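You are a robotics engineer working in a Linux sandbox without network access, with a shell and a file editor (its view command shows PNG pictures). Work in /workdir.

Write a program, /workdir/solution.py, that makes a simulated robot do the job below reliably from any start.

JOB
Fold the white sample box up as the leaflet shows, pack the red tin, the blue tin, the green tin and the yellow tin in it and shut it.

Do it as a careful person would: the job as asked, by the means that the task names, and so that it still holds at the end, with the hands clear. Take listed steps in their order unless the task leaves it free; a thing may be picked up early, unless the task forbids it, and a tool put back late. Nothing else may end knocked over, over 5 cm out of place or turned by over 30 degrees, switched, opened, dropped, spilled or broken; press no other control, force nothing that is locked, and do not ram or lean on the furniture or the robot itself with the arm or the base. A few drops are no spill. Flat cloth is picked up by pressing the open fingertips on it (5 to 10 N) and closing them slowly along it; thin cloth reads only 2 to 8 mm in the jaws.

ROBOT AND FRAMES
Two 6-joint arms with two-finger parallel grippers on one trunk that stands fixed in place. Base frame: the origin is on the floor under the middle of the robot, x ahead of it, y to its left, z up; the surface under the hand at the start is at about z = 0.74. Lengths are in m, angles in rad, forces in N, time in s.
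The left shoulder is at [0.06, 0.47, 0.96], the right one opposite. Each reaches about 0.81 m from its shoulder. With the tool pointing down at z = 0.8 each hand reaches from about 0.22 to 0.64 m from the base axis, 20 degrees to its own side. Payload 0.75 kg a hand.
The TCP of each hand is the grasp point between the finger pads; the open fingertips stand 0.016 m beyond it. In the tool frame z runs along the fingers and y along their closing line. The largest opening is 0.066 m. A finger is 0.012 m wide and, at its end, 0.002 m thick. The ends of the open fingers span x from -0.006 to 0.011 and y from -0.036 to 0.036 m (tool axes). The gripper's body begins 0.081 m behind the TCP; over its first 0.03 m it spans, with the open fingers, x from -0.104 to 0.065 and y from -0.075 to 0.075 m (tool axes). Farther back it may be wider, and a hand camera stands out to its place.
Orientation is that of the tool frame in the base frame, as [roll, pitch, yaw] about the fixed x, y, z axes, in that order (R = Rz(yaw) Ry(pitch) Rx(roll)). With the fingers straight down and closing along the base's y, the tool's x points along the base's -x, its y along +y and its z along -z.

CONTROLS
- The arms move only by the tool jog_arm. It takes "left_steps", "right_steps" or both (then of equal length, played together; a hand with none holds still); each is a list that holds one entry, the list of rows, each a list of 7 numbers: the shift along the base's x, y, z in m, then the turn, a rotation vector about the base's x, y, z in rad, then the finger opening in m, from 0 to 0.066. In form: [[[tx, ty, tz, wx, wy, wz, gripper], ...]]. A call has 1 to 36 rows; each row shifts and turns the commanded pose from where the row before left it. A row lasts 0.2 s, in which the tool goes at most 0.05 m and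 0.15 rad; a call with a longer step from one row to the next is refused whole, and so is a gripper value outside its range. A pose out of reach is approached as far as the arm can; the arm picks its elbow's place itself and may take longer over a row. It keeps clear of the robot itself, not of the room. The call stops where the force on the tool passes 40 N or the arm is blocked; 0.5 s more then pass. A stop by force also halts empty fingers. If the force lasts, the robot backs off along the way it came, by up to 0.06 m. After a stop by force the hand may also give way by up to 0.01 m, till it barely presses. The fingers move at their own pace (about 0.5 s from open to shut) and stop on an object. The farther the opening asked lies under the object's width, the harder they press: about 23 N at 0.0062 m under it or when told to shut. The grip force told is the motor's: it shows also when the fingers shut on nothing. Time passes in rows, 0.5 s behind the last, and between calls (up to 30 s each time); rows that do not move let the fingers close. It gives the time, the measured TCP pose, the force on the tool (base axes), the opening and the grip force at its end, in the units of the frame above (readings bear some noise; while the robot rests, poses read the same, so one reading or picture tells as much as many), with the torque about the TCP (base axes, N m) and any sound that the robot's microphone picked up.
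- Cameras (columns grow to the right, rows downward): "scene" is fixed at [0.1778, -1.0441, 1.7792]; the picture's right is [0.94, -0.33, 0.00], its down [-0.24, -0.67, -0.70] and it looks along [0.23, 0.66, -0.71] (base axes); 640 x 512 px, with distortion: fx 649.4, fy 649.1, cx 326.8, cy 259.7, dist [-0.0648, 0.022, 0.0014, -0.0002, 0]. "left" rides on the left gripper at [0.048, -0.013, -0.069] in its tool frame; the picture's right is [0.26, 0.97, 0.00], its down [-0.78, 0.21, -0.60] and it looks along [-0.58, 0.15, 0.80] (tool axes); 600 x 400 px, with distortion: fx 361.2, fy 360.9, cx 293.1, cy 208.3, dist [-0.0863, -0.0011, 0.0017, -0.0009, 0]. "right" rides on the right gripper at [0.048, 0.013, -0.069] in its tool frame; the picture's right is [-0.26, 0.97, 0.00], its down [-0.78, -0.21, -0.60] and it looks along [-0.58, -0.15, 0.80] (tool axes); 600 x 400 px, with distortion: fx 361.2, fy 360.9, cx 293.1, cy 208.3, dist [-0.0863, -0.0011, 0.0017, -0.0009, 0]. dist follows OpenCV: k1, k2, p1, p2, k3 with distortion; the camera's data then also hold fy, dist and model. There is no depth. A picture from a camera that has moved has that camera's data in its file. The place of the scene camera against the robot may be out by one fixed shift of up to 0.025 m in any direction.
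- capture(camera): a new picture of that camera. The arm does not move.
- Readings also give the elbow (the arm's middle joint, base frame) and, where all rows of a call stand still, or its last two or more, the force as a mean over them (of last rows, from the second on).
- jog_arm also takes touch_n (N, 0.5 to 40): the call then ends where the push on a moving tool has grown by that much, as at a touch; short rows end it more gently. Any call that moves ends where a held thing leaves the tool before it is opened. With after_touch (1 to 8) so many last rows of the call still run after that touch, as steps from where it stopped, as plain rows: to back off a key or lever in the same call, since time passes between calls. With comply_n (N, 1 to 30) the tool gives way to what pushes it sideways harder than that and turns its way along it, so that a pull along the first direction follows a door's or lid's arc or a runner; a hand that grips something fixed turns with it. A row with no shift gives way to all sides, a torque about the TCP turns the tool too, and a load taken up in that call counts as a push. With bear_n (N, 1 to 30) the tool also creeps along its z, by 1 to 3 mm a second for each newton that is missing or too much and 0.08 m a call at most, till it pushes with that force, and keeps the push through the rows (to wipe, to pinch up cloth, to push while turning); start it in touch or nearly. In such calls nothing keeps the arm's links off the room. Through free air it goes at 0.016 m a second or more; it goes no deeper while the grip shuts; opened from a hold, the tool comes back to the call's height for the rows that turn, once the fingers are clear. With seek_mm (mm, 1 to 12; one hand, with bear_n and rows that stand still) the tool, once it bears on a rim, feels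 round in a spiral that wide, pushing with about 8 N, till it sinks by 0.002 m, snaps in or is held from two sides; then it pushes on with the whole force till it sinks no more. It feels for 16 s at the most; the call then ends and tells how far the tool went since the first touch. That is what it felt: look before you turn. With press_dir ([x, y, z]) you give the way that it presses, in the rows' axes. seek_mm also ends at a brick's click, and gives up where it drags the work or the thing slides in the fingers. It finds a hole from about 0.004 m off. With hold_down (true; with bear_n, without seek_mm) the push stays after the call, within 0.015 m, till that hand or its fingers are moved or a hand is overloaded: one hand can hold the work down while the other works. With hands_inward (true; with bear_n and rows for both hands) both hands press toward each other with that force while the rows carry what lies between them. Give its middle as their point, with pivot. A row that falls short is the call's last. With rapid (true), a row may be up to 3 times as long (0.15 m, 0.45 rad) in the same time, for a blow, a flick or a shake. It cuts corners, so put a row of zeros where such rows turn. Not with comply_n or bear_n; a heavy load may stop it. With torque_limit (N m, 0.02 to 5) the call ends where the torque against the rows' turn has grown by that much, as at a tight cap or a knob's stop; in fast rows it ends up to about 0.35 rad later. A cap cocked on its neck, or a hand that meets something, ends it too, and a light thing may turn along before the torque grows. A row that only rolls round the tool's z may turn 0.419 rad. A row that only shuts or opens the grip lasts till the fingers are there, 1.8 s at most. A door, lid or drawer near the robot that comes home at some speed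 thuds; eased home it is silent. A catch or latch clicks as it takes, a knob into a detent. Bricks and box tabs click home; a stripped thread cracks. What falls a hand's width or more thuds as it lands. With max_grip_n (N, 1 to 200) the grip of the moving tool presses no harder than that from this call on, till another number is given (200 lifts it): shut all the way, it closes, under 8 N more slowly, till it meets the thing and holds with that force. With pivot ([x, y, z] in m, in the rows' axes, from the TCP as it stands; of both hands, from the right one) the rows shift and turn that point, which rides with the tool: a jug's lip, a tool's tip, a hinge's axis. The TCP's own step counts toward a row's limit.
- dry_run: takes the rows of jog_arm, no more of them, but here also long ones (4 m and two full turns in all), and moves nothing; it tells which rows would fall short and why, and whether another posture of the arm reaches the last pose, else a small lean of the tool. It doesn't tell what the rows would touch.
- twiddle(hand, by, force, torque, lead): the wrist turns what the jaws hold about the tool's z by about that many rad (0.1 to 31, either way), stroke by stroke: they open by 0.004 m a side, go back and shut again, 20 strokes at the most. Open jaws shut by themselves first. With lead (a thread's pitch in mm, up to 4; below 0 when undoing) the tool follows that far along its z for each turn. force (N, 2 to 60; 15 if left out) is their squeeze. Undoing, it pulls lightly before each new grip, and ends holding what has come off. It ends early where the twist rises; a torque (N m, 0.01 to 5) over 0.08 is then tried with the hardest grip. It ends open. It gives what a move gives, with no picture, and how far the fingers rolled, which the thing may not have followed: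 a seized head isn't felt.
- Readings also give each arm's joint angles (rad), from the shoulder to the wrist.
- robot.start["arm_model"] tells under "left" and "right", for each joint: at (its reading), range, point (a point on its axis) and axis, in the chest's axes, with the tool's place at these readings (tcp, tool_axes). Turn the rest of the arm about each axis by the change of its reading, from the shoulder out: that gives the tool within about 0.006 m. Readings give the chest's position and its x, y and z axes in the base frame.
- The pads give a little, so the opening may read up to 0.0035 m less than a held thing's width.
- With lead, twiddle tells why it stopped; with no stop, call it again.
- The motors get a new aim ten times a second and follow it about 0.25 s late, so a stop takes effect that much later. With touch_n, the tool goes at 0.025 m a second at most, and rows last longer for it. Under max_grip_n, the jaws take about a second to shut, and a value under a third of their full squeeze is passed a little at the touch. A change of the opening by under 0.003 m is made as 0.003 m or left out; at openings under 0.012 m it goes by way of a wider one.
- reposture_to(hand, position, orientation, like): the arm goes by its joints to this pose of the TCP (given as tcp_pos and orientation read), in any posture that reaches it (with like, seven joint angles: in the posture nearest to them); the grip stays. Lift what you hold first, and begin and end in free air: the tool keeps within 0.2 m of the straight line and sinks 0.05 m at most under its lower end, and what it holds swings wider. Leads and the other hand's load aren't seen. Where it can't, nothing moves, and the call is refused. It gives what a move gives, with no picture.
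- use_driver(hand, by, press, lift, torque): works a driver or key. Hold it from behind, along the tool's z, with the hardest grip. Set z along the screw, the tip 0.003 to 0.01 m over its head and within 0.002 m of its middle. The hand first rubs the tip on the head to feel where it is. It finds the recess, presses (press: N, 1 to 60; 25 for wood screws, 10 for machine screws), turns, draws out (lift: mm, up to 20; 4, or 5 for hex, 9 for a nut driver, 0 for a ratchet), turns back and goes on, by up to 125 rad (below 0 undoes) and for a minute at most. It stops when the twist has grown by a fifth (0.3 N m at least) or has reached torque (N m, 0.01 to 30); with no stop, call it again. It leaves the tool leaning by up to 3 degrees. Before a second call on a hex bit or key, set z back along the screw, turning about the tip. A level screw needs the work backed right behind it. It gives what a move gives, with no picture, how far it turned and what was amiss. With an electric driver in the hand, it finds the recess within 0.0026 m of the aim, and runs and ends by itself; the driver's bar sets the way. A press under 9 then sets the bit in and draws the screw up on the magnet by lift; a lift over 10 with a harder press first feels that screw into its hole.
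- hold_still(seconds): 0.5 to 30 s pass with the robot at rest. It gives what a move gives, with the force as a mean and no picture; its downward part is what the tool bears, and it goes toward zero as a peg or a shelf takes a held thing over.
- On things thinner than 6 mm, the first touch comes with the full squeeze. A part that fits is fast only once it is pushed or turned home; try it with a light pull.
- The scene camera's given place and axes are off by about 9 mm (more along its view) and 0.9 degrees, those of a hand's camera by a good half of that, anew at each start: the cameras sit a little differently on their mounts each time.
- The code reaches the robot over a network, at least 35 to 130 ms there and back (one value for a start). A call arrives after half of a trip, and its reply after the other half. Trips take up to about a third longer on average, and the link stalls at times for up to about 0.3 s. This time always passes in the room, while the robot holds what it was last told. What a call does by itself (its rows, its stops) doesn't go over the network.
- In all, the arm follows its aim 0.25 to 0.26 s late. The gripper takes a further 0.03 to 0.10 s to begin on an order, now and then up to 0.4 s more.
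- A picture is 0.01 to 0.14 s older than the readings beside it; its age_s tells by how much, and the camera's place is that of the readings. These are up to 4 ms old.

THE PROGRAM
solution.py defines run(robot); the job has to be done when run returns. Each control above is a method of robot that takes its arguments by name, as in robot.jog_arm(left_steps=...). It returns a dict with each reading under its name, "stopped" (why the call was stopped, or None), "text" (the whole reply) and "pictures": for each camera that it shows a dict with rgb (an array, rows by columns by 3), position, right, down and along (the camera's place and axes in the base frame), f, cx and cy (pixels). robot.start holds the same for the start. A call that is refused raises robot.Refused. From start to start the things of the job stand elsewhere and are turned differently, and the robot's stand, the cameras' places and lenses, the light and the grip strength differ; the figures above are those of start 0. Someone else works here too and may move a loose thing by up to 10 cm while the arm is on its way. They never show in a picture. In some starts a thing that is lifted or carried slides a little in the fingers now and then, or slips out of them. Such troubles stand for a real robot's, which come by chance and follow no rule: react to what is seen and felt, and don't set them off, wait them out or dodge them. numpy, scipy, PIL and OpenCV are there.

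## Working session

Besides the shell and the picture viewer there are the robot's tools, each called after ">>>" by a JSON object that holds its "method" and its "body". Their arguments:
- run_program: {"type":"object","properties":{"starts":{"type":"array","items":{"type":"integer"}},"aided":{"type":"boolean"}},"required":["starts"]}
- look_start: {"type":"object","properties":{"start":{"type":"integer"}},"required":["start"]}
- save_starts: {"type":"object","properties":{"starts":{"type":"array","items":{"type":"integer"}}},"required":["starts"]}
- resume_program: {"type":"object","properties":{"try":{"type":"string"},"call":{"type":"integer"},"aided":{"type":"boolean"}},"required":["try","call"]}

Start 0 reads:
time_s: 0.0
left_tcp_pos: [0.2877, 0.0387, 1.0684]
left_orientation: [3.129, -0.005, 3.14]
left_wrist_force: [-0.5, -0.3, -0.5]
left_wrist_torque: [-0.01, -0.04, 0.0]
left_grip_width: 0.0659
left_gripper_force: 0.0
left_joint angles: [1.086, 0.52, 0.0, 0.791, 0.0, 1.845, 1.084]
left_elbow: [0.1538, 0.2929, 1.191]
right_tcp_pos: [0.4455, -0.3302, 1.0125]
right_orientation: [-3.138, -0.009, -3.138]
right_wrist_force: [0.4, 0.0, -0.2]
right_wrist_torque: [0.02, 0.03, -0.02]
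right_grip_width: 0.0659
right_gripper_force: 0.0
right_joint angles: [0.347, 0.185, 0.0, 1.491, 0.0, 1.475, 0.344]
right_elbow: [0.1668, -0.431, 1.244]
chest position: [0.0001, 0.0, 0.9598]
chest axes: [[1.0, 0.0, 0.0], [0.0, 1.0, 0.0], [0.0, 0.0, 1.0]]
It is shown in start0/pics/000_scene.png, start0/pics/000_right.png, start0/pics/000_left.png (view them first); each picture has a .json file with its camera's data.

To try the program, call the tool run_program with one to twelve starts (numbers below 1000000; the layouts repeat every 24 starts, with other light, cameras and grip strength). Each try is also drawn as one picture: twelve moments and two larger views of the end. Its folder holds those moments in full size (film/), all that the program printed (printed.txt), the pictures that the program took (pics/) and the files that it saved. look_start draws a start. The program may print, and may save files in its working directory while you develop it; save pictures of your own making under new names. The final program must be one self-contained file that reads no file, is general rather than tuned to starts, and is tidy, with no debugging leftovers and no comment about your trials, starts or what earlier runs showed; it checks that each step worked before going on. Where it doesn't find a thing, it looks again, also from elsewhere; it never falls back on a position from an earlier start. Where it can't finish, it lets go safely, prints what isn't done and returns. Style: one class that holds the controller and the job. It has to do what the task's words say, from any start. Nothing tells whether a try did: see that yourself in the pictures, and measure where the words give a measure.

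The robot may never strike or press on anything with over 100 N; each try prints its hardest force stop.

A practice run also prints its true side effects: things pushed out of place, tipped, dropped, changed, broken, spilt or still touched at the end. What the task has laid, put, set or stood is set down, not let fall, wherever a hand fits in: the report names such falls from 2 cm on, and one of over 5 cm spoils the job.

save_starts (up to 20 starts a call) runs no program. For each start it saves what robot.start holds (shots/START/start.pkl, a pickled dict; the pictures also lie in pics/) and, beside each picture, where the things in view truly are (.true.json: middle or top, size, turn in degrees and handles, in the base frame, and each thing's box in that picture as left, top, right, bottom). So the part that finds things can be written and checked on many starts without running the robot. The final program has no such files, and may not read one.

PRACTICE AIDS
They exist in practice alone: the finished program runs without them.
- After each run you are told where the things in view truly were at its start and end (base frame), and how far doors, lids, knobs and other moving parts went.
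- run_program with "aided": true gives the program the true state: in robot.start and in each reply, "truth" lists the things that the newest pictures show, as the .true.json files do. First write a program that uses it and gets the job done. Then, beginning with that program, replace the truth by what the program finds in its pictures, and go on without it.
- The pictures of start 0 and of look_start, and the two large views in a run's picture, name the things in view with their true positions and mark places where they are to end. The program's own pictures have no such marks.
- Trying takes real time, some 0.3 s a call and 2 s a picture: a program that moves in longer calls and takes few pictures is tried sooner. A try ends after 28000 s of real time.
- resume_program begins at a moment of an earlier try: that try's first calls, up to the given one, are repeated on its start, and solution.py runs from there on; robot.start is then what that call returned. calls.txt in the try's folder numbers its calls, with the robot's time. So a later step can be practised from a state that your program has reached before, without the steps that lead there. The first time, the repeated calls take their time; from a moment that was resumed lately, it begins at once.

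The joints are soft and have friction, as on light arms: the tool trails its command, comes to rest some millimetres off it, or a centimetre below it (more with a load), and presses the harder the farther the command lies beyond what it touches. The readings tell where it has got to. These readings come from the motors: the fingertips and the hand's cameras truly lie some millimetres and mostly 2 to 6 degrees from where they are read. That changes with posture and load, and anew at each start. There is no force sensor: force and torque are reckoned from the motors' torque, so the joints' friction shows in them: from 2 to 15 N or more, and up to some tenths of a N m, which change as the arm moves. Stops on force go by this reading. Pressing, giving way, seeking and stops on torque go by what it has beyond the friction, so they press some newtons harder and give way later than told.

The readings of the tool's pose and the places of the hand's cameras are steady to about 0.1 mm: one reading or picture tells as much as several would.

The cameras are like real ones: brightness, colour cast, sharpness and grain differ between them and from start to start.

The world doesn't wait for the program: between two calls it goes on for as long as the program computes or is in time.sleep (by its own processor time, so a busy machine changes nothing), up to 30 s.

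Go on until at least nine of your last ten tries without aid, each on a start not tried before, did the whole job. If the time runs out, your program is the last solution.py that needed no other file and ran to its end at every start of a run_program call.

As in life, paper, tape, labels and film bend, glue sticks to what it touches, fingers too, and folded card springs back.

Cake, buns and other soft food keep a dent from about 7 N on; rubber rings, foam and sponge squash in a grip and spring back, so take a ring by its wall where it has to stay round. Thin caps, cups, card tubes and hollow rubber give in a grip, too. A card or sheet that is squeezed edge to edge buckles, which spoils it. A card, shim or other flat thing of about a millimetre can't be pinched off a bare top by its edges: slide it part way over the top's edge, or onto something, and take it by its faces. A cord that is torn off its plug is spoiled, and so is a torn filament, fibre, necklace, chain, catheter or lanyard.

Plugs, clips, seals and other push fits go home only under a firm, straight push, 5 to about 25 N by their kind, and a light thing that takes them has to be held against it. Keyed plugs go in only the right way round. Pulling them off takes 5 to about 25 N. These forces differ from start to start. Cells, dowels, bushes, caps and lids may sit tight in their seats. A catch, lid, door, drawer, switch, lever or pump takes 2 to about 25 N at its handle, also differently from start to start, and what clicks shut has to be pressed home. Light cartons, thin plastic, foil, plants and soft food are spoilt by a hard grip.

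```bash
cd /workdir; ls -laR . | head -50; cat start0/pics/*.json; nproc; free -g; python3 -c "import sys; print(sys.version)"; pip list 2>/dev/null
```

```text
.:
total 16
drwxr-xr-x  4 agent agent 4096 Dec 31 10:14 .
drwxr-xr-x 22 root  root  4096 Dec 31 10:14 ..
drwxr-xr-x  2 agent agent 4096 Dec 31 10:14 pics
drwxr-xr-x  3 agent agent 4096 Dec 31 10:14 start0

./pics:
total 8
drwxr-xr-x 2 agent agent 4096 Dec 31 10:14 .
drwxr-xr-x 4 agent agent 4096 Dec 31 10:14 ..

./start0:
total 12
drwxr-xr-x 3 agent agent 4096 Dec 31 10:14 .
drwxr-xr-x 4 agent agent 4096 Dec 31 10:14 ..
drwxr-xr-x 2 agent agent 4096 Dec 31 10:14 pics

./start0/pics:
total 1120
drwxr-xr-x 2 agent agent   4096 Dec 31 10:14 .
drwxr-xr-x 3 agent agent   4096 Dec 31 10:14 ..
-rw-r--r-- 1 agent agent    277 Jan  1  1970 000_left.json
-rw-r--r-- 1 agent agent 280125 Jan  1  1970 000_left.png
-rw-r--r-- 1 agent agent    278 Jan  1  1970 000_right.json
-rw-r--r-- 1 agent agent 310701 Jan  1  1970 000_right.png
-rw-r--r-- 1 agent agent    276 Jan  1  1970 000_scene.json
-rw-r--r-- 1 agent agent 532207 Jan  1  1970 000_scene.png
{"position": [0.2412, 0.0256, 1.1378], "right": [-0.2535, 0.9672, 0.0133], "down": [0.7798, 0.1963, 0.5944], "along": [0.5723, 0.1611, -0.804], "f": 361.2, "cx": 293.1, "cy": 208.3, "fy": 360.9, "dist": [-0.0863, -0.0011, 0.0017, -0.0009, 0], "model": "radial", "age_s": 0.101}{"position": [0.3975, -0.3178, 1.082], "right": [0.2549, 0.9669, -0.0051], "down": [0.7814, -0.2029, 0.5902], "along": [0.5696, -0.1544, -0.8073], "f": 361.2, "cx": 293.1, "cy": 208.3, "fy": 360.9, "dist": [-0.0863, -0.0011, 0.0017, -0.0009, 0], "model": "radial", "age_s": 0.1}{"position": [0.1778, -1.0441, 1.7792], "right": [0.9435, -0.3313, 0.0], "down": [-0.2358, -0.6716, -0.7024], "along": [0.2327, 0.6627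, -0.7118], "f": 649.4, "cx": 326.8, "cy": 259.7, "fy": 649.1, "dist": [-0.0648, 0.022, 0.0014, -0.0002, 0], "model": "radial", "age_s": 0.08}2
               total        used        free      shared  buff/cache   available
Mem:               3           0           3           0           0           3
Swap:              0           0           0
3.13.15 (main, Aug  5 2026, 12:25:43) [GCC 15.3.0]
```

View /workdir/start0/pics/000_scene.png

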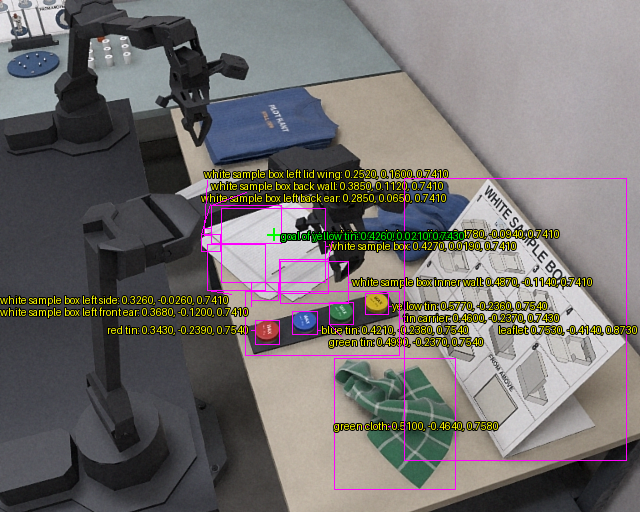

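View /workdir/start0/pics/000_right.png

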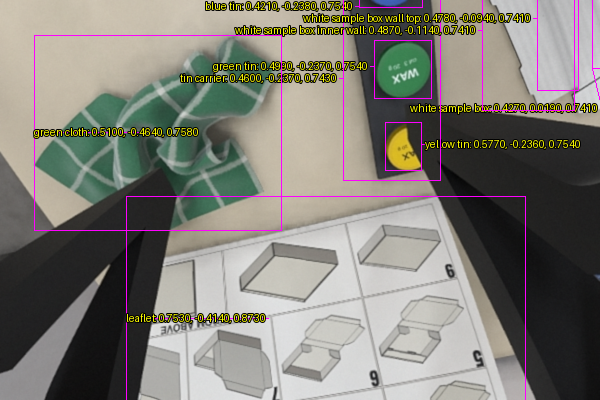

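View /workdir/start0/pics/000_left.png

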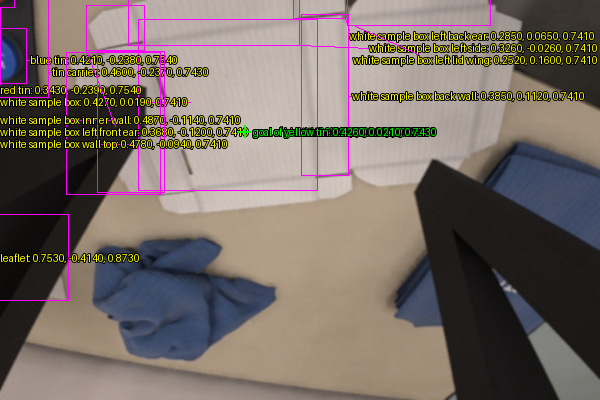

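>>> {"method": "save_starts", "body": {"starts": [0,1,2,3,4,5,6,7,8,9,10,11,12,13,14,15,16,17,18,19]}}

```text
shots/0: start.pkl, pics/000_scene.true.json, pics/000_right.true.json, pics/000_left.true.json
shots/1: start.pkl, pics/000_scene.true.json, pics/000_right.true.json, pics/000_left.true.json
shots/2: start.pkl, pics/000_scene.true.json, pics/000_right.true.json, pics/000_left.true.json
shots/3: start.pkl, pics/000_scene.true.json, pics/000_right.true.json, pics/000_left.true.json
shots/4: start.pkl, pics/000_scene.true.json, pics/000_right.true.json, pics/000_left.true.json
shots/5: start.pkl, pics/000_scene.true.json, pics/000_right.true.json, pics/000_left.true.json
shots/6: start.pkl, pics/000_scene.true.json, pics/000_right.true.json, pics/000_left.true.json
shots/7: start.pkl, pics/000_scene.true.json, pics/000_right.true.json, pics/000_left.true.json
shots/8: start.pkl, pics/000_scene.true.json, pics/000_right.true.json, pics/000_left.true.json
shots/9: start.pkl, pics/000_scene.true.json, pics/000_right.true.json, pics/000_left.true.json
shots/10: start.pkl, pics/000_scene.true.json, pics/000_right.true.json, pics/000_left.true.json
shots/11: start.pkl, pics/000_scene.true.json, pics/000_right.true.json, pics/000_left.true.json
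shots/12: start.pkl, pics/000_scene.true.json, pics/000_right.true.json, pics/000_left.true.json
shots/13: start.pkl, pics/000_scene.true.json, pics/000_right.true.json, pics/000_left.true.json
shots/14: start.pkl, pics/000_scene.true.json, pics/000_right.true.json, pics/000_left.true.json
shots/15: start.pkl, pics/000_scene.true.json, pics/000_right.true.json, pics/000_left.true.json
shots/16: start.pkl, pics/000_scene.true.json, pics/000_right.true.json, pics/000_left.true.json
shots/17: start.pkl, pics/000_scene.true.json, pics/000_right.true.json, pics/000_left.true.json
shots/18: start.pkl, pics/000_scene.true.json, pics/000_right.true.json, pics/000_left.true.json
shots/19: start.pkl, pics/000_scene.true.json, pics/000_right.true.json, pics/000_left.true.json
```

>>> {"method": "save_starts", "body": {"starts": [20,21,22,23]}}

```text
shots/20: start.pkl, pics/000_scene.true.json, pics/000_right.true.json, pics/000_left.true.json
shots/21: start.pkl, pics/000_scene.true.json, pics/000_right.true.json, pics/000_left.true.json
shots/22: start.pkl, pics/000_scene.true.json, pics/000_right.true.json, pics/000_left.true.json
shots/23: start.pkl, pics/000_scene.true.json, pics/000_right.true.json, pics/000_left.true.json
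```

```bash
cd /workdir; ls -R shots/0; cat shots/0/pics/000_scene.true.json; echo; cat shots/0/pics/000_left.true.json; echo; python3 -c "
import pickle, numpy as np
d=pickle.load(open('shots/0/start.pkl','rb'))
for k,v in d.items():
    if k=='pictures':
        for c,p in v.items():
            print(c,{a:(b.shape if hasattr(b,'shape') else b) for a,b in p.items()})
    else: print(k,v)
import scipy, cv2, PIL
print(np.__version__, scipy.__version__, cv2.__version__, PIL.__version__)
"; python3 -c "import matplotlib" ; python3 -c "import mujoco"; which gcc g++
```

```text
shots/0:
pics
start.pkl

shots/0/pics:
000_left.json
000_left.png
000_left.true.json
000_right.json
000_right.png
000_right.true.json
000_scene.json
000_scene.png
000_scene.true.json
{"time_s": 0.0, "things": [{"name": "white sample box", "centre": [0.427, 0.019, 0.741], "size": [0.183, 0.163, 0.003], "yaw": 24.0, "tilt": 0, "foot_top_z": [0.74, 0.743], "box": [221, 208, 325, 282]}, {"name": "red tin", "centre": [0.343, -0.239, 0.754], "size": [0.048, 0.048, 0.017], "yaw": -101.0, "tilt": 0, "foot_top_z": [0.746, 0.763], "box": [255, 320, 279, 344]}, {"name": "white sample box inside", "top": [0.426, 0.021, 0.743], "size": [0.156, 0.126], "yaw": 24.0}, {"name": "blue tin", "centre": [0.421, -0.238, 0.754], "size": [0.048, 0.048, 0.017], "yaw": -92.0, "tilt": 0, "foot_top_z": [0.746, 0.763], "box": [292, 311, 317, 334]}, {"name": "green tin", "centre": [0.499, -0.237, 0.754], "size": [0.048, 0.048, 0.017], "yaw": -83.0, "tilt": 0, "foot_top_z": [0.746, 0.763], "box": [329, 302, 353, 324]}, {"name": "yellow tin", "centre": [0.577, -0.236, 0.754], "size": [0.048, 0.048, 0.017], "yaw": -74.0, "tilt": 0, "foot_top_z": [0.746, 0.763], "box": [365, 293, 388, 314]}, {"name": "tin carrier", "centre": [0.46,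 -0.237, 0.743], "size": [0.07, 0.31, 0.006], "yaw": -89.0, "tilt": 0, "foot_top_z": [0.74, 0.746], "box": [245, 291, 399, 355]}, {"name": "green cloth", "centre": [0.51, -0.464, 0.758], "corners": [[0.501, -0.629, 0.741], [0.592, -0.565, 0.742], [0.6, -0.395, 0.741], [0.44, -0.371, 0.741]], "top_z": 0.797, "own_corners": [[0.488, -0.356, 0.741], [0.493, -0.473, 0.745], [0.501, -0.629, 0.741], [0.6, -0.395, 0.741]], "lies_open": 0.38, "box": [334, 358, 455, 489]}, {"name": "white sample box left back ear", "centre": [0.285, 0.065, 0.741], "handles": [[0.285, 0.083, 0.741]], "moves": "turns", "axis": [0.91, 0.41, 0.0], "pivot": [0.293, 0.045, 0.741], "now": 0.0, "shut_open": [90.0, 0.0], "box": [201, 234, 220, 251]}, {"name": "white sample box left side", "centre": [0.326, -0.026, 0.741], "moves": "turns", "axis": [-0.41, 0.91, 0.0], "pivot": [0.344, -0.018, 0.741], "now": 0.0, "shut_open": [90.0, 0.0], "box": [207, 244, 265, 290]}, {"name": "white sample box back wall", "centre": [0.385, 0.112, 0.741], "moves": "turns", "axis": [0.91, 0.41, 0.0], "pivot": [0.394, 0.094, 0.741], "now": -0.0, "shut_open": [90.0, 0.0], "box": [211, 205, 281, 243]}, {"name": "white sample box inner wall", "centre": [0.487, -0.114, 0.741], "handles": [[0.492, -0.124, 0.741]], "moves": "turns", "axis": [-0.91, -0.41, 0.0], "pivot": [0.48, -0.097, 0.741], "now": -0.0, "shut_open": [90.0, 0.0], "box": [280, 261, 348, 303]}, {"name": "white sample box left lid wing", "centre": [0.252, 0.16, 0.741], "handles": [[0.241, 0.164, 0.741]], "moves": "turns", "axis": [-0.41, 0.91, 0.0], "pivot": [0.267, 0.163, 0.741], "now": 0.0, "shut_open": [90.0, 0.0], "box": [204, 228, 211, 235]}, {"name": "white sample box left front ear", "centre": [0.368, -0.12, 0.741], "handles": [[0.383, -0.133, 0.741]], "moves":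 "turns", "axis": [-0.91, -0.41, 0.0], "pivot": [0.357, -0.098, 0.741], "now": 0.0, "shut_open": [90.0, 0.0], "box": [251, 282, 278, 300]}, {"name": "white sample box wall top", "centre": [0.478, -0.094, 0.741], "moves": "turns", "axis": [-0.91, -0.41, 0.0], "pivot": [0.477, -0.091, 0.741], "now": -0.0, "shut_open": [90.0, 0.0], "box": [279, 259, 328, 293]}, {"name": "leaflet", "centre": [0.753, -0.414, 0.873], "size": [0.42, 0.193, 0.265], "yaw": -89.0, "tilt": 0, "foot_top_z": [0.74, 1.005], "box": [404, 178, 626, 460]}]}
{"time_s": 0.0, "things": [{"name": "white sample box", "centre": [0.427, 0.019, 0.741], "size": [0.183, 0.163, 0.003], "yaw": 24.0, "tilt": 0, "foot_top_z": [0.74, 0.743], "box": [138, 19, 317, 190]}, {"name": "red tin", "centre": [0.343, -0.239, 0.754], "size": [0.048, 0.048, 0.017], "yaw": -101.0, "tilt": 0, "foot_top_z": [0.746, 0.763], "box": [-24, -7, 14, 7]}, {"name": "white sample box inside", "top": [0.426, 0.021, 0.743], "size": [0.156, 0.126], "yaw": 24.0}, {"name": "blue tin", "centre": [0.421, -0.238, 0.754], "size": [0.048, 0.048, 0.017], "yaw": -92.0, "tilt": 0, "foot_top_z": [0.746, 0.763], "box": [-31, 28, 26, 83]}, {"name": "green tin", "centre": [0.499, -0.237, 0.754], "size": [0.048, 0.048, 0.017], "yaw": -83.0, "tilt": 0, "foot_top_z": [0.746, 0.763]}, {"name": "yellow tin", "centre": [0.577, -0.236, 0.754], "size": [0.048, 0.048, 0.017], "yaw": -74.0, "tilt": 0, "foot_top_z": [0.746, 0.763]}, {"name": "tin carrier", "centre": [0.46, -0.237, 0.743], "size": [0.07, 0.31, 0.006], "yaw": -89.0, "tilt": 0, "foot_top_z": [0.74, 0.746], "box": [-37, -11, 48, 97]}, {"name": "green cloth", "centre": [0.51, -0.464, 0.758], "corners": [[0.501, -0.629, 0.741], [0.592, -0.565, 0.742], [0.6, -0.395, 0.741], [0.44, -0.371, 0.741]], "top_z": 0.797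, "own_corners": [[0.488, -0.356, 0.741], [0.493, -0.473, 0.745], [0.501, -0.629, 0.741], [0.6, -0.395, 0.741]], "lies_open": 0.38}, {"name": "white sample box left back ear", "centre": [0.285, 0.065, 0.741], "handles": [[0.285, 0.083, 0.741]], "moves": "turns", "axis": [0.91, 0.41, 0.0], "pivot": [0.293, 0.045, 0.741], "now": 0.0, "shut_open": [90.0, 0.0], "box": [293, -23, 345, 18]}, {"name": "white sample box left side", "centre": [0.326, -0.026, 0.741], "moves": "turns", "axis": [-0.41, 0.91, 0.0], "pivot": [0.344, -0.018, 0.741], "now": 0.0, "shut_open": [90.0, 0.0], "box": [128, -23, 299, 45]}, {"name": "white sample box back wall", "centre": [0.385, 0.112, 0.741], "moves": "turns", "axis": [0.91, 0.41, 0.0], "pivot": [0.394, 0.094, 0.741], "now": -0.0, "shut_open": [90.0, 0.0], "box": [301, 14, 348, 175]}, {"name": "white sample box inner wall", "centre": [0.487, -0.114, 0.741], "handles": [[0.492, -0.124, 0.741]], "moves": "turns", "axis": [-0.91, -0.41, 0.0], "pivot": [0.48, -0.097, 0.741], "now": -0.0, "shut_open": [90.0, 0.0], "box": [66, 52, 160, 194]}, {"name": "white sample box left lid wing", "centre": [0.252, 0.16, 0.741], "handles": [[0.241, 0.164, 0.741]], "moves": "turns", "axis": [-0.41, 0.91, 0.0], "pivot": [0.267, 0.163, 0.741], "now": 0.0, "shut_open": [90.0, 0.0], "box": [347, -23, 490, 25]}, {"name": "white sample box left front ear", "centre": [0.368, -0.12, 0.741], "handles": [[0.383, -0.133, 0.741]], "moves": "turns", "axis": [-0.91, -0.41, 0.0], "pivot": [0.357, -0.098, 0.741], "now": 0.0, "shut_open": [90.0, 0.0], "box": [86, 5, 144, 50]}, {"name": "white sample box wall top", "centre": [0.478, -0.094, 0.741], "moves": "turns", "axis": [-0.91, -0.41, 0.0], "pivot": [0.477, -0.091, 0.741], "now": -0.0, "shut_open": [90.0, 0.0], "box": [97, 51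, 164, 192]}, {"name": "leaflet", "centre": [0.753, -0.414, 0.873], "size": [0.42, 0.193, 0.265], "yaw": -89.0, "tilt": 0, "foot_top_z": [0.74, 1.005], "box": [-42, 214, 68, 300]}]}
stopped None
text time_s: 0.0
left_tcp_pos: [0.2877, 0.0387, 1.0684]
left_orientation: [3.129, -0.005, 3.14]
left_wrist_force: [-0.5, -0.3, -0.5]
left_wrist_torque: [-0.01, -0.04, 0.0]
left_grip_width: 0.0659
left_gripper_force: 0.0
left_joint angles: [1.086, 0.52, 0.0, 0.791, 0.0, 1.845, 1.084]
left_elbow: [0.1538, 0.2929, 1.191]
right_tcp_pos: [0.4455, -0.3302, 1.0125]
right_orientation: [-3.138, -0.009, -3.138]
right_wrist_force: [0.4, 0.0, -0.2]
right_wrist_torque: [0.02, 0.03, -0.02]
right_grip_width: 0.0659
right_gripper_force: 0.0
right_joint angles: [0.347, 0.185, 0.0, 1.491, 0.0, 1.475, 0.344]
right_elbow: [0.1668, -0.431, 1.244]
chest position: [0.0001, 0.0, 0.9598]
chest axes: [[1.0, 0.0, 0.0], [0.0, 1.0, 0.0], [0.0, 0.0, 1.0]]
time_s 0.0
left_tcp_pos [0.2877, 0.0387, 1.0684]
left_orientation [3.129, -0.005, 3.14]
left_wrist_force [-0.5, -0.3, -0.5]
left_wrist_torque [-0.01, -0.04, 0.0]
left_grip_width 0.0659
left_gripper_force 0.0
left_joint angles [1.086, 0.52, 0.0, 0.791, 0.0, 1.845, 1.084]
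left_elbow [0.1538, 0.2929, 1.191]
right_tcp_pos [0.4455, -0.3302, 1.0125]
right_orientation [-3.138, -0.009, -3.138]
right_wrist_force [0.4, 0.0, -0.2]
right_wrist_torque [0.02, 0.03, -0.02]
right_grip_width 0.0659
right_gripper_force 0.0
right_joint angles [0.347, 0.185, 0.0, 1.491, 0.0, 1.475, 0.344]
right_elbow [0.1668, -0.431, 1.244]
chest position [0.0001, 0.0, 0.9598]
chest axes [[1.0, 0.0, 0.0], [0.0, 1.0, 0.0], [0.0, 0.0, 1.0]]
scene {'position': (3,), 'right': (3,), 'down': (3,), 'along': (3,), 'f': 649.4, 'cx': 326.8, 'cy': 259.7, 'fy': 649.1, 'dist': (5,), 'model': 'radial', 'age_s': 0.08, 'rgb': (512, 640, 3)}
right {'position': (3,), 'right': (3,), 'down': (3,), 'along': (3,), 'f': 361.2, 'cx': 293.1, 'cy': 208.3, 'fy': 360.9, 'dist': (5,), 'model': 'radial', 'age_s': 0.1, 'rgb': (400, 600, 3)}
left {'position': (3,), 'right': (3,), 'down': (3,), 'along': (3,), 'f': 361.2, 'cx': 293.1, 'cy': 208.3, 'fy': 360.9, 'dist': (5,), 'model': 'radial', 'age_s': 0.101, 'rgb': (400, 600, 3)}
arm_model {'left': {'at': [1.08507, 0.51924, 0.0, 0.79133, 0.0, 1.84481, 1.08298], 'range': [[-3.05433, 3.05433], [-1.81514, 1.22173], [0.0, 0.0], [0.03491, 3.10669], [-3.05433, 3.05433], [-1.8326, 2.19911], [-3.05433, 3.05433]], 'point': [[0.06, 0.47, -0.048], [0.06, 0.47, 0.0], [0.06, 0.47, 0.0], [0.1536, 0.2926, 0.2309], [0.2439, 0.1217, 0.2823], [0.289, 0.0362, 0.3081], [0.2883, 0.0375, 0.2033]], 'axis': [[0.0, 0.0, -1.0], [0.8843, 0.4668, 0.0], [0.0, 0.0, 0.0], [0.8843, 0.4668, 0.0], [-0.4511, 0.8546, -0.2572], [0.8843, 0.4668, 0.0], [0.0065, -0.0123, 0.9999]], 'slides': [False, False, False, False, False, False, False], 'tcp': [0.2878, 0.0387, 0.1083], 'tool_axes': [[-1.0, 0.0012, 0.0057], [0.0013, 0.9999, 0.0123], [-0.0057, 0.0123, -0.9999]]}, 'right': {'at': [0.34767, 0.185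, 0.0, 1.49121, 0.0007, 1.47533, 0.34418], 'range': [[-3.05433, 3.05433], [-1.81514, 1.22173], [0.0, 0.0], [0.03491, 3.10669], [-3.05433, 3.05433], [-1.8326, 2.19911], [-3.05433, 3.05433]], 'point': [[0.06, -0.47, -0.0481], [0.06, -0.47, 0.0], [0.06, -0.47, 0.0], [0.1669, -0.4312, 0.2839], [0.3539, -0.3635, 0.2629], [0.4474, -0.3296, 0.2523], [0.4464, -0.3299, 0.1476]], 'axis': [[0.0, 0.0, 1.0], [-0.3407, 0.9402, 0.0], [0.0, 0.0, 0.0], [-0.3407, 0.9402, 0.0], [0.9349, 0.3388, -0.1053], [-0.3406, 0.9402, 0.0006], [-0.0097, -0.0028, -0.9999]], 'slides': [False, False, False, False, False, False, False], 'tcp': [0.4455, -0.3302, 0.0526], 'tool_axes': [[-1.0, -0.0026, 0.0089], [-0.0026, 1.0, -0.0028], [-0.0089, -0.0028, -1.0]]}}
2.3.5 1.16.1 4.12.0 12.3.0Traceback (most recent call last):
  File "<string>", line 1, in <module>
    import matplotlib
ModuleNotFoundError: No module named 'matplotlib'
which: no gcc in (/usr/local/sbin:/usr/local/bin:/usr/sbin:/usr/bin:/sbin:/bin)
which: no g++ in (/usr/local/sbin:/usr/local/bin:/usr/sbin:/usr/bin:/sbin:/bin)
```

```bash
cd /workdir; mkdir -p v; python3 -c "
import pickle, numpy as np, cv2, json
ims=[]
for s in range(24):
    d=pickle.load(open(f'shots/{s}/start.pkl','rb'))
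    im=d['pictures']['scene']['rgb'][:,:,::-1].copy()
    cv2.putText(im,str(s),(10,40),0,1.2,(0,255,255),2)
    ims.append(im)
    T={}
    for c in ['scene','left','right']:
        for t in json.load(open(f'shots/{s}/pics/000_{c}.true.json'))['things']: T[t['name']]=t
    b=T['white sample box']; c=T['tin carrier']; l=T['leaflet']
    print(s,b['centre'],b['size'],b['yaw'],T['white sample box inside']['size'],'carrier',c['centre'],c['yaw'],c['size'],'leaf',l['centre'],l['yaw'], T['red tin']['size'], d['arm_model']['left']['point'][0], d['chest position'],np.round(d['pictures']['scene']['position'],2))
    print('    ',[(n,T[n]['centre']) for n in T if 'sample box' not in n and n not in ('tin carrier','leaflet')])
for k in range(4):
    cv2.imwrite(f'v/m{k}.png',np.vstack([np.hstack(ims[k*6+r*3:k*6+r*3+3]) for r in range(2)]))
"
```

```text
0 [0.427, 0.019, 0.741] [0.183, 0.163, 0.003] 24.0 [0.156, 0.126] carrier [0.46, -0.237, 0.743] -89.0 [0.07, 0.31, 0.006] leaf [0.753, -0.414, 0.873] -89.0 [0.048, 0.048, 0.017] [0.06, 0.47, -0.048] [0.0001, 0.0, 0.9598] [ 0.18 -1.04  1.78]
     [('red tin', [0.343, -0.239, 0.754]), ('blue tin', [0.421, -0.238, 0.754]), ('green tin', [0.499, -0.237, 0.754]), ('yellow tin', [0.577, -0.236, 0.754]), ('green cloth', [0.51, -0.464, 0.758])]Traceback (most recent call last):
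  File "<string>", line 12, in <module>
    b=T['white sample box']; c=T['tin carrier']; l=T['leaflet']
                               ~^^^^^^^^^^^^^^^
KeyError: 'tin carrier'
```

View /workdir/v/m0.png

```text
The path /workdir/v/m0.png does not exist. Please provide a valid path.
```

```bash
cd /workdir; mkdir -p v; python3 -c "
import pickle, numpy as np, cv2, json
ims=[]
for s in range(24):
    d=pickle.load(open(f'shots/{s}/start.pkl','rb'))
    im=d['pictures']['scene']['rgb'][:,:,::-1].copy()
    cv2.putText(im,str(s),(10,40),0,1.2,(0,255,255),2)
    ims.append(im)
    T={}
    for c in ['scene','left','right']:
        for t in json.load(open(f'shots/{s}/pics/000_{c}.true.json'))['things']: T[t['name']]=t
    print(s, d['arm_model']['left']['point'][0], d['chest position'],np.round(d['pictures']['scene']['position'],2), d['left_tcp_pos'], d['right_tcp_pos'])
    for n in T:
        if 'moves' not in T[n]: print('     ',n,T[n].get('centre',T[n].get('top')),T[n].get('size'),T[n].get('yaw'))
for k in range(4):
    cv2.imwrite(f'v/m{k}.png',np.vstack([np.hstack(ims[k*6+r*3:k*6+r*3+3]) for r in range(2)]))
"
```

```text
0 [0.06, 0.47, -0.048] [0.0001, 0.0, 0.9598] [ 0.18 -1.04  1.78] [0.2877, 0.0387, 1.0684] [0.4455, -0.3302, 1.0125]
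      white sample box [0.427, 0.019, 0.741] [0.183, 0.163, 0.003] 24.0
      red tin [0.343, -0.239, 0.754] [0.048, 0.048, 0.017] -101.0
      white sample box inside [0.426, 0.021, 0.743] [0.156, 0.126] 24.0
      blue tin [0.421, -0.238, 0.754] [0.048, 0.048, 0.017] -92.0
      green tin [0.499, -0.237, 0.754] [0.048, 0.048, 0.017] -83.0
      yellow tin [0.577, -0.236, 0.754] [0.048, 0.048, 0.017] -74.0
      tin carrier [0.46, -0.237, 0.743] [0.07, 0.31, 0.006] -89.0
      green cloth [0.51, -0.464, 0.758] None None
      leaflet [0.753, -0.414, 0.873] [0.42, 0.193, 0.265] -89.0
1 [0.06, 0.47, -0.048] [-0.0, 0.0001, 0.9599] [-0.06  0.37  1.59] [0.3501, 0.0525, 0.9843] [0.3364, -0.3672, 1.0152]
      white sample box [0.413, -0.017, 0.741] [0.183, 0.163, 0.003] 22.0
      red tin [0.554, -0.224, 0.754] [0.048, 0.048, 0.017] 93.0
      white sample box inside [0.412, -0.015, 0.743] [0.156, 0.126] 22.0
      blue tin [0.478, -0.244, 0.754] [0.048, 0.048, 0.017] 102.0
      green tin [0.403, -0.264, 0.754] [0.048, 0.048, 0.017] 111.0
      yellow tin [0.328, -0.284, 0.754] [0.048, 0.048, 0.017] 120.0
      green cloth [0.46, -0.464, 0.758] None None
2 [0.06, 0.47, -0.0481] [0.0, -0.0, 0.96] [ 0.07 -1.05  1.65] [0.3543, 0.0207, 1.0331] [0.3062, -0.3507, 1.0485]
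      white sample box [0.471, -0.059, 0.745] [0.183, 0.163, 0.003] -4.0
      red tin [0.319, -0.265, 0.754] [0.048, 0.048, 0.017] -101.0
      white sample box inside [0.471, -0.057, 0.747] [0.156, 0.126] -4.0
      blue tin [0.397, -0.264, 0.754] [0.048, 0.048, 0.017] -92.0
      green tin [0.475, -0.263, 0.754] [0.048, 0.048, 0.017] -83.0
      yellow tin [0.553, -0.262, 0.754] [0.048, 0.048, 0.017] -74.0
      tin carrier [0.436, -0.264, 0.743] [0.07, 0.31, 0.006] -89.0
      green cloth [0.46, -0.464, 0.758] None None
3 [0.06, 0.47, -0.048] [-0.0, -0.0, 0.96] [-0.11 -0.99  2.19] [0.3467, 0.071, 1.0071] [0.3997, -0.3605, 1.0233]
      white sample box [0.464, 0.0, 0.741] [0.183, 0.163, 0.003] -12.0
      red tin [0.367, -0.243, 0.754] [0.048, 0.048, 0.017] -102.0
      white sample box inside [0.464, 0.002, 0.743] [0.156, 0.126] -12.0
      blue tin [0.445, -0.242, 0.754] [0.048, 0.048, 0.017] -93.0
      green tin [0.523, -0.242, 0.754] [0.048, 0.048, 0.017] -84.0
      yellow tin [0.601, -0.241, 0.754] [0.048, 0.048, 0.017] -75.0
      green cloth [0.51, -0.414, 0.758] None None
      tin carrier [0.484, -0.242, 0.743] [0.07, 0.31, 0.006] -90.0
4 [0.06, 0.47, -0.048] [0.0, -0.0, 0.96] [0.1  0.68 1.37] [0.2842, 0.0594, 1.0682] [0.4657, -0.3478, 1.006]
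      white sample box [0.351, 0.042, 0.741] [0.183, 0.163, 0.003] -1.0
      red tin [0.317, -0.244, 0.754] [0.048, 0.048, 0.017] -99.0
      white sample box inside [0.351, 0.044, 0.743] [0.156, 0.126] -1.0
      blue tin [0.395, -0.24, 0.754] [0.048, 0.048, 0.017] -90.0
      green tin [0.473, -0.236, 0.754] [0.048, 0.048, 0.017] -81.0
      yellow tin [0.551, -0.232, 0.754] [0.048, 0.048, 0.017] -72.0
      green cloth [0.46, -0.414, 0.758] None None
      tin carrier [0.434, -0.238, 0.743] [0.07, 0.31, 0.006] -87.0
      leaflet [0.733, -0.335, 0.873] [0.42, 0.193, 0.265] -96.0
5 [0.06, 0.47, -0.048] [0.0, -0.0001, 0.96] [0.4  0.83 1.79] [0.3517, 0.0383, 1.0066] [0.4173, -0.3529, 1.0281]
      white sample box [0.45, 0.019, 0.743] [0.183, 0.163, 0.003] 19.0
      red tin [0.548, -0.272, 0.754] [0.048, 0.048, 0.017] 67.0
      white sample box inside [0.449, 0.021, 0.744] [0.156, 0.126] 19.0
      blue tin [0.471, -0.258, 0.754] [0.048, 0.048, 0.017] 76.0
      green tin [0.394, -0.244, 0.754] [0.048, 0.048, 0.017] 85.0
      green cloth [0.46, -0.464, 0.758] None None
      tin carrier [0.433, -0.251, 0.743] [0.07, 0.31, 0.006] 79.0
6 [0.06, 0.47, -0.0481] [0.0, 0.0, 0.9599] [ 0.14 -1.03  1.79] [0.3488, 0.0583, 0.9821] [0.4053, -0.3288, 1.0233]
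      white sample box [0.435, 0.025, 0.741] [0.183, 0.163, 0.003] 12.0
      red tin [0.367, -0.236, 0.754] [0.048, 0.048, 0.017] -109.0
      white sample box inside [0.435, 0.026, 0.743] [0.156, 0.126] 12.0
      blue tin [0.445, -0.246, 0.754] [0.048, 0.048, 0.017] -100.0
      green tin [0.522, -0.256, 0.754] [0.048, 0.048, 0.017] -91.0
      yellow tin [0.599, -0.266, 0.754] [0.048, 0.048, 0.017] -82.0
      tin carrier [0.483, -0.251, 0.743] [0.07, 0.31, 0.006] -97.0
      green cloth [0.46, -0.464, 0.758] None None
7 [0.06, 0.47, -0.0481] [-0.0001, -0.0001, 0.9601] [-0.49 -1.09  1.9 ] [0.3477, 0.0654, 1.0133] [0.4105, -0.2792, 0.9893]
      white sample box [0.433, 0.072, 0.741] [0.183, 0.163, 0.003] 1.0
      red tin [0.402, -0.24, 0.754] [0.048, 0.048, 0.017] -100.0
      white sample box inside [0.433, 0.074, 0.743] [0.156, 0.126] 1.0
      blue tin [0.479, -0.237, 0.754] [0.048, 0.048, 0.017] -91.0
      green tin [0.557, -0.234, 0.754] [0.048, 0.048, 0.017] -82.0
      yellow tin [0.635, -0.231, 0.754] [0.048, 0.048, 0.017] -73.0
      tin carrier [0.518, -0.235, 0.743] [0.07, 0.31, 0.006] -88.0
      green cloth [0.51, -0.414, 0.758] None None
8 [0.06, 0.47, -0.048] [-0.0001, -0.0001, 0.9601] [-0.   -1.1   1.61] [0.354, 0.0095, 0.9894] [0.42, -0.4267, 1.0153]
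      white sample box [0.403, -0.034, 0.741] [0.183, 0.163, 0.003] 12.0
      red tin [0.358, -0.271, 0.754] [0.048, 0.048, 0.017] -98.0
      white sample box inside [0.403, -0.032, 0.743] [0.156, 0.126] 12.0
      blue tin [0.436, -0.266, 0.754] [0.048, 0.048, 0.017] -89.0
      green tin [0.514, -0.261, 0.754] [0.048, 0.048, 0.017] -80.0
      yellow tin [0.592, -0.256, 0.754] [0.048, 0.048, 0.017] -71.0
      green cloth [0.46, -0.464, 0.758] None None
9 [0.06, 0.47, -0.048] [0.0001, -0.0002, 0.9601] [ 0.29 -0.83  1.45] [0.2889, 0.0089, 0.9454] [0.3327, -0.2537, 1.0561]
      white sample box [0.477, 0.01, 0.741] [0.183, 0.163, 0.003] -22.0
      red tin [0.429, -0.239, 0.754] [0.048, 0.048, 0.017] -103.0
      white sample box inside [0.477, 0.011, 0.743] [0.156, 0.126] -22.0
      blue tin [0.507, -0.24, 0.754] [0.048, 0.048, 0.017] -94.0
      green tin [0.585, -0.241, 0.754] [0.048, 0.048, 0.017] -85.0
      yellow tin [0.663, -0.242, 0.754] [0.048, 0.048, 0.017] -76.0
10 [0.06, 0.47, -0.048] [0.0001, -0.0001, 0.9599] [ 0.04 -0.81  1.41] [0.3521, 0.0335, 0.9679] [0.3007, -0.351, 0.9779]
      white sample box [0.436, -0.008, 0.741] [0.183, 0.163, 0.003] 18.0
      red tin [0.339, -0.298, 0.754] [0.048, 0.048, 0.017] -96.0
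      white sample box inside [0.436, -0.007, 0.743] [0.156, 0.126] 18.0
      blue tin [0.417, -0.29, 0.754] [0.048, 0.048, 0.017] -87.0
      green tin [0.494, -0.281, 0.754] [0.048, 0.048, 0.017] -78.0
      yellow tin [0.572, -0.272, 0.754] [0.048, 0.048, 0.017] -69.0
      tin carrier [0.455, -0.285, 0.743] [0.07, 0.31, 0.006] -84.0
      green cloth [0.46, -0.464, 0.758] None None
11 [0.06, 0.47, -0.0481] [-0.0001, -0.0001, 0.9599] [-0.14 -0.68  1.98] [0.3532, 0.0241, 0.9923] [0.3436, -0.3367, 1.0118]
      white sample box [0.433, 0.001, 0.742] [0.183, 0.163, 0.003] -27.0
      red tin [0.57, -0.244, 0.754] [0.048, 0.048, 0.017] 84.0
      white sample box inside [0.434, 0.002, 0.744] [0.156, 0.126] -27.0
      blue tin [0.492, -0.252, 0.754] [0.048, 0.048, 0.017] 93.0
      green tin [0.415, -0.26, 0.754] [0.048, 0.048, 0.017] 102.0
      yellow tin [0.337, -0.268, 0.754] [0.048, 0.048, 0.017] 111.0
      tin carrier [0.454, -0.256, 0.743] [0.07, 0.31, 0.006] 96.0
      green cloth [0.46, -0.464, 0.758] None None
12 [0.06, 0.47, -0.048] [-0.0, 0.0001, 0.9601] [ 0.09 -0.86  1.46] [0.2887, -0.0185, 0.9449] [0.3584, -0.3208, 1.0226]
      white sample box [0.365, -0.014, 0.741] [0.183, 0.163, 0.003] -7.0
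      red tin [0.348, -0.279, 0.754] [0.048, 0.048, 0.017] -93.0
      white sample box inside [0.365, -0.012, 0.743] [0.156, 0.126] -7.0
      blue tin [0.425, -0.267, 0.754] [0.048, 0.048, 0.017] -84.0
      green tin [0.502, -0.255, 0.754] [0.048, 0.048, 0.017] -75.0
      yellow tin [0.579, -0.244, 0.754] [0.048, 0.048, 0.017] -66.0
13 [0.06, 0.47, -0.048] [0.0, 0.0002, 0.96] [-0.07 -1.1   1.57] [0.2874, 0.0426, 1.0755] [0.4012, -0.2893, 1.0476]
      white sample box [0.487, -0.006, 0.741] [0.183, 0.163, 0.003] -3.0
      red tin [0.633, -0.277, 0.754] [0.048, 0.048, 0.017] 69.0
      white sample box inside [0.487, -0.004, 0.743] [0.156, 0.126] -3.0
      blue tin [0.556, -0.265, 0.754] [0.048, 0.048, 0.017] 78.0
      green tin [0.478, -0.253, 0.754] [0.048, 0.048, 0.017] 87.0
      yellow tin [0.401, -0.241, 0.754] [0.048, 0.048, 0.017] 96.0
      tin carrier [0.517, -0.259, 0.743] [0.07, 0.31, 0.006] 81.0
      green cloth [0.56, -0.464, 0.758] None None
14 [0.06, 0.47, -0.0481] [-0.0, 0.0001, 0.9601] [ 0.11 -0.78  1.38] [0.3537, 0.0219, 1.0054] [0.3215, -0.3148, 1.0167]
      white sample box [0.395, 0.016, 0.741] [0.183, 0.163, 0.003] 19.0
      red tin [0.36, -0.218, 0.754] [0.048, 0.048, 0.017] -108.0
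      white sample box inside [0.394, 0.018, 0.743] [0.156, 0.126] 19.0
      blue tin [0.438, -0.226, 0.754] [0.048, 0.048, 0.017] -99.0
      green tin [0.515, -0.235, 0.754] [0.048, 0.048, 0.017] -90.0
      yellow tin [0.593, -0.243, 0.754] [0.048, 0.048, 0.017] -81.0
      green cloth [0.46, -0.414, 0.758] None None
15 [0.06, 0.47, -0.048] [-0.0002, 0.0, 0.96] [ 0.11 -0.88  1.48] [0.289, -0.0166, 0.9448] [0.3351, -0.3049, 1.0747]
      white sample box [0.465, -0.024, 0.743] [0.183, 0.163, 0.003] -5.0
      red tin [0.307, -0.259, 0.754] [0.048, 0.048, 0.017] -97.0
      white sample box inside [0.465, -0.023, 0.744] [0.156, 0.126] -5.0
      blue tin [0.385, -0.252, 0.754] [0.048, 0.048, 0.017] -88.0
      green tin [0.462, -0.245, 0.754] [0.048, 0.048, 0.017] -79.0
      yellow tin [0.54, -0.238, 0.754] [0.048, 0.048, 0.017] -70.0
      tin carrier [0.424, -0.248, 0.743] [0.07, 0.31, 0.006] -85.0
16 [0.06, 0.47, -0.0481] [-0.0001, 0.0002, 0.9599] [-0.15  0.5   1.42] [0.352, 0.0396, 1.0168] [0.3829, -0.3492, 1.0565]
      white sample box [0.406, 0.062, 0.742] [0.183, 0.163, 0.003] -45.0
      red tin [0.302, -0.256, 0.754] [0.048, 0.048, 0.017] -100.0
      white sample box inside [0.407, 0.063, 0.744] [0.156, 0.126] -45.0
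      blue tin [0.38, -0.253, 0.754] [0.048, 0.048, 0.017] -91.0
      green tin [0.457, -0.25, 0.754] [0.048, 0.048, 0.017] -82.0
      yellow tin [0.535, -0.247, 0.754] [0.048, 0.048, 0.017] -73.0
      tin carrier [0.418, -0.251, 0.743] [0.07, 0.31, 0.006] -88.0
17 [0.06, 0.47, -0.048] [0.0001, 0.0, 0.96] [ 0.12 -0.75  1.41] [0.3473, 0.0694, 0.9673] [0.3899, -0.2523, 1.0268]
      white sample box [0.428, 0.016, 0.741] [0.183, 0.163, 0.003] -15.0
      red tin [0.389, -0.212, 0.754] [0.048, 0.048, 0.017] -105.0
      white sample box inside [0.428, 0.017, 0.743] [0.156, 0.126] -15.0
      blue tin [0.467, -0.217, 0.754] [0.048, 0.048, 0.017] -96.0
      green tin [0.545, -0.221, 0.754] [0.048, 0.048, 0.017] -87.0
      yellow tin [0.623, -0.226, 0.754] [0.048, 0.048, 0.017] -78.0
18 [0.06, 0.47, -0.048] [-0.0, 0.0, 0.96] [0.12 0.04 1.82] [0.2892, 0.0017, 0.9455] [0.3562, -0.2702, 1.052]
      white sample box [0.467, 0.011, 0.741] [0.183, 0.163, 0.003] 6.0
      red tin [0.596, -0.253, 0.754] [0.048, 0.048, 0.017] 88.0
      white sample box inside [0.467, 0.012, 0.743] [0.156, 0.126] 6.0
      blue tin [0.519, -0.267, 0.754] [0.048, 0.048, 0.017] 97.0
      green tin [0.442, -0.28, 0.754] [0.048, 0.048, 0.017] 106.0
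      yellow tin [0.365, -0.294, 0.754] [0.048, 0.048, 0.017] 115.0
      tin carrier [0.481, -0.274, 0.743] [0.07, 0.31, 0.006] 100.0
19 [0.06, 0.47, -0.0481] [0.0, 0.0002, 0.9601] [ 0.3  -0.83  1.46] [0.3495, 0.0566, 1.0105] [0.3965, -0.2898, 1.0685]
      white sample box [0.467, 0.016, 0.741] [0.183, 0.163, 0.003] -5.0
      red tin [0.403, -0.217, 0.754] [0.048, 0.048, 0.017] -105.0
      white sample box inside [0.467, 0.017, 0.743] [0.156, 0.126] -5.0
      blue tin [0.481, -0.221, 0.754] [0.048, 0.048, 0.017] -96.0
      green tin [0.558, -0.225, 0.754] [0.048, 0.048, 0.017] -87.0
      yellow tin [0.636, -0.229, 0.754] [0.048, 0.048, 0.017] -78.0
      tin carrier [0.52, -0.223, 0.743] [0.07, 0.31, 0.006] -93.0
20 [0.06, 0.47, -0.0481] [-0.0001, 0.0001, 0.96] [ 0.15 -1.17  1.59] [0.3541, 0.0014, 0.9928] [0.3813, -0.381, 1.0577]
      white sample box [0.436, -0.022, 0.742] [0.183, 0.163, 0.003] -23.0
      red tin [0.296, -0.266, 0.754] [0.048, 0.048, 0.017] -96.0
      white sample box inside [0.436, -0.02, 0.744] [0.156, 0.126] -23.0
      blue tin [0.374, -0.258, 0.754] [0.048, 0.048, 0.017] -87.0
      green tin [0.452, -0.25, 0.754] [0.048, 0.048, 0.017] -78.0
      yellow tin [0.529, -0.242, 0.754] [0.048, 0.048, 0.017] -69.0
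      green cloth [0.46, -0.464, 0.758] None None
21 [0.06, 0.47, -0.048] [0.0001, 0.0003, 0.9599] [-0.43  0.87  1.99] [0.2861, 0.0451, 1.039] [0.3965, -0.3751, 0.9914]
      white sample box [0.393, -0.001, 0.741] [0.183, 0.163, 0.003] 13.0
      red tin [0.358, -0.239, 0.754] [0.048, 0.048, 0.017] -113.0
      white sample box inside [0.393, 0.001, 0.743] [0.156, 0.126] 13.0
      blue tin [0.434, -0.253, 0.754] [0.048, 0.048, 0.017] -104.0
      green tin [0.511, -0.268, 0.754] [0.048, 0.048, 0.017] -95.0
      yellow tin [0.588, -0.282, 0.754] [0.048, 0.048, 0.017] -86.0
      green cloth [0.46, -0.464, 0.758] None None
      tin carrier [0.473, -0.26, 0.743] [0.07, 0.31, 0.006] -101.0
22 [0.06, 0.47, -0.048] [-0.0, -0.0002, 0.9601] [ 0.07 -0.61  1.65] [0.2889, 0.0243, 1.0495] [0.4118, -0.3557, 0.9986]
      white sample box [0.439, 0.02, 0.745] [0.183, 0.163, 0.003] -29.0
      red tin [0.296, -0.242, 0.754] [0.048, 0.048, 0.017] -108.0
      white sample box inside [0.44, 0.021, 0.746] [0.156, 0.126] -29.0
      blue tin [0.373, -0.25, 0.754] [0.048, 0.048, 0.017] -99.0
      green tin [0.451, -0.259, 0.754] [0.048, 0.048, 0.017] -90.0
      yellow tin [0.528, -0.267, 0.754] [0.048, 0.048, 0.017] -81.0
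      green cloth [0.46, -0.464, 0.758] None None
      tin carrier [0.412, -0.255, 0.743] [0.07, 0.31, 0.006] -96.0
23 [0.06, 0.47, -0.048] [-0.0, -0.0, 0.9599] [ 0.16 -0.95  1.85] [0.35, 0.0541, 1.0091] [0.4001, -0.3688, 0.982]
      white sample box [0.377, -0.001, 0.741] [0.183, 0.163, 0.003] -21.0
      red tin [0.568, -0.239, 0.754] [0.048, 0.048, 0.017] 84.0
      white sample box inside [0.377, 0.001, 0.743] [0.156, 0.126] -21.0
      blue tin [0.49, -0.248, 0.754] [0.048, 0.048, 0.017] 93.0
      green tin [0.413, -0.257, 0.754] [0.048, 0.048, 0.017] 102.0
      yellow tin [0.335, -0.265, 0.754] [0.048, 0.048, 0.017] 111.0
      green cloth [0.46, -0.464, 0.758] None None
      tin carrier [0.452, -0.252, 0.743] [0.07, 0.31, 0.006] 96.0
```

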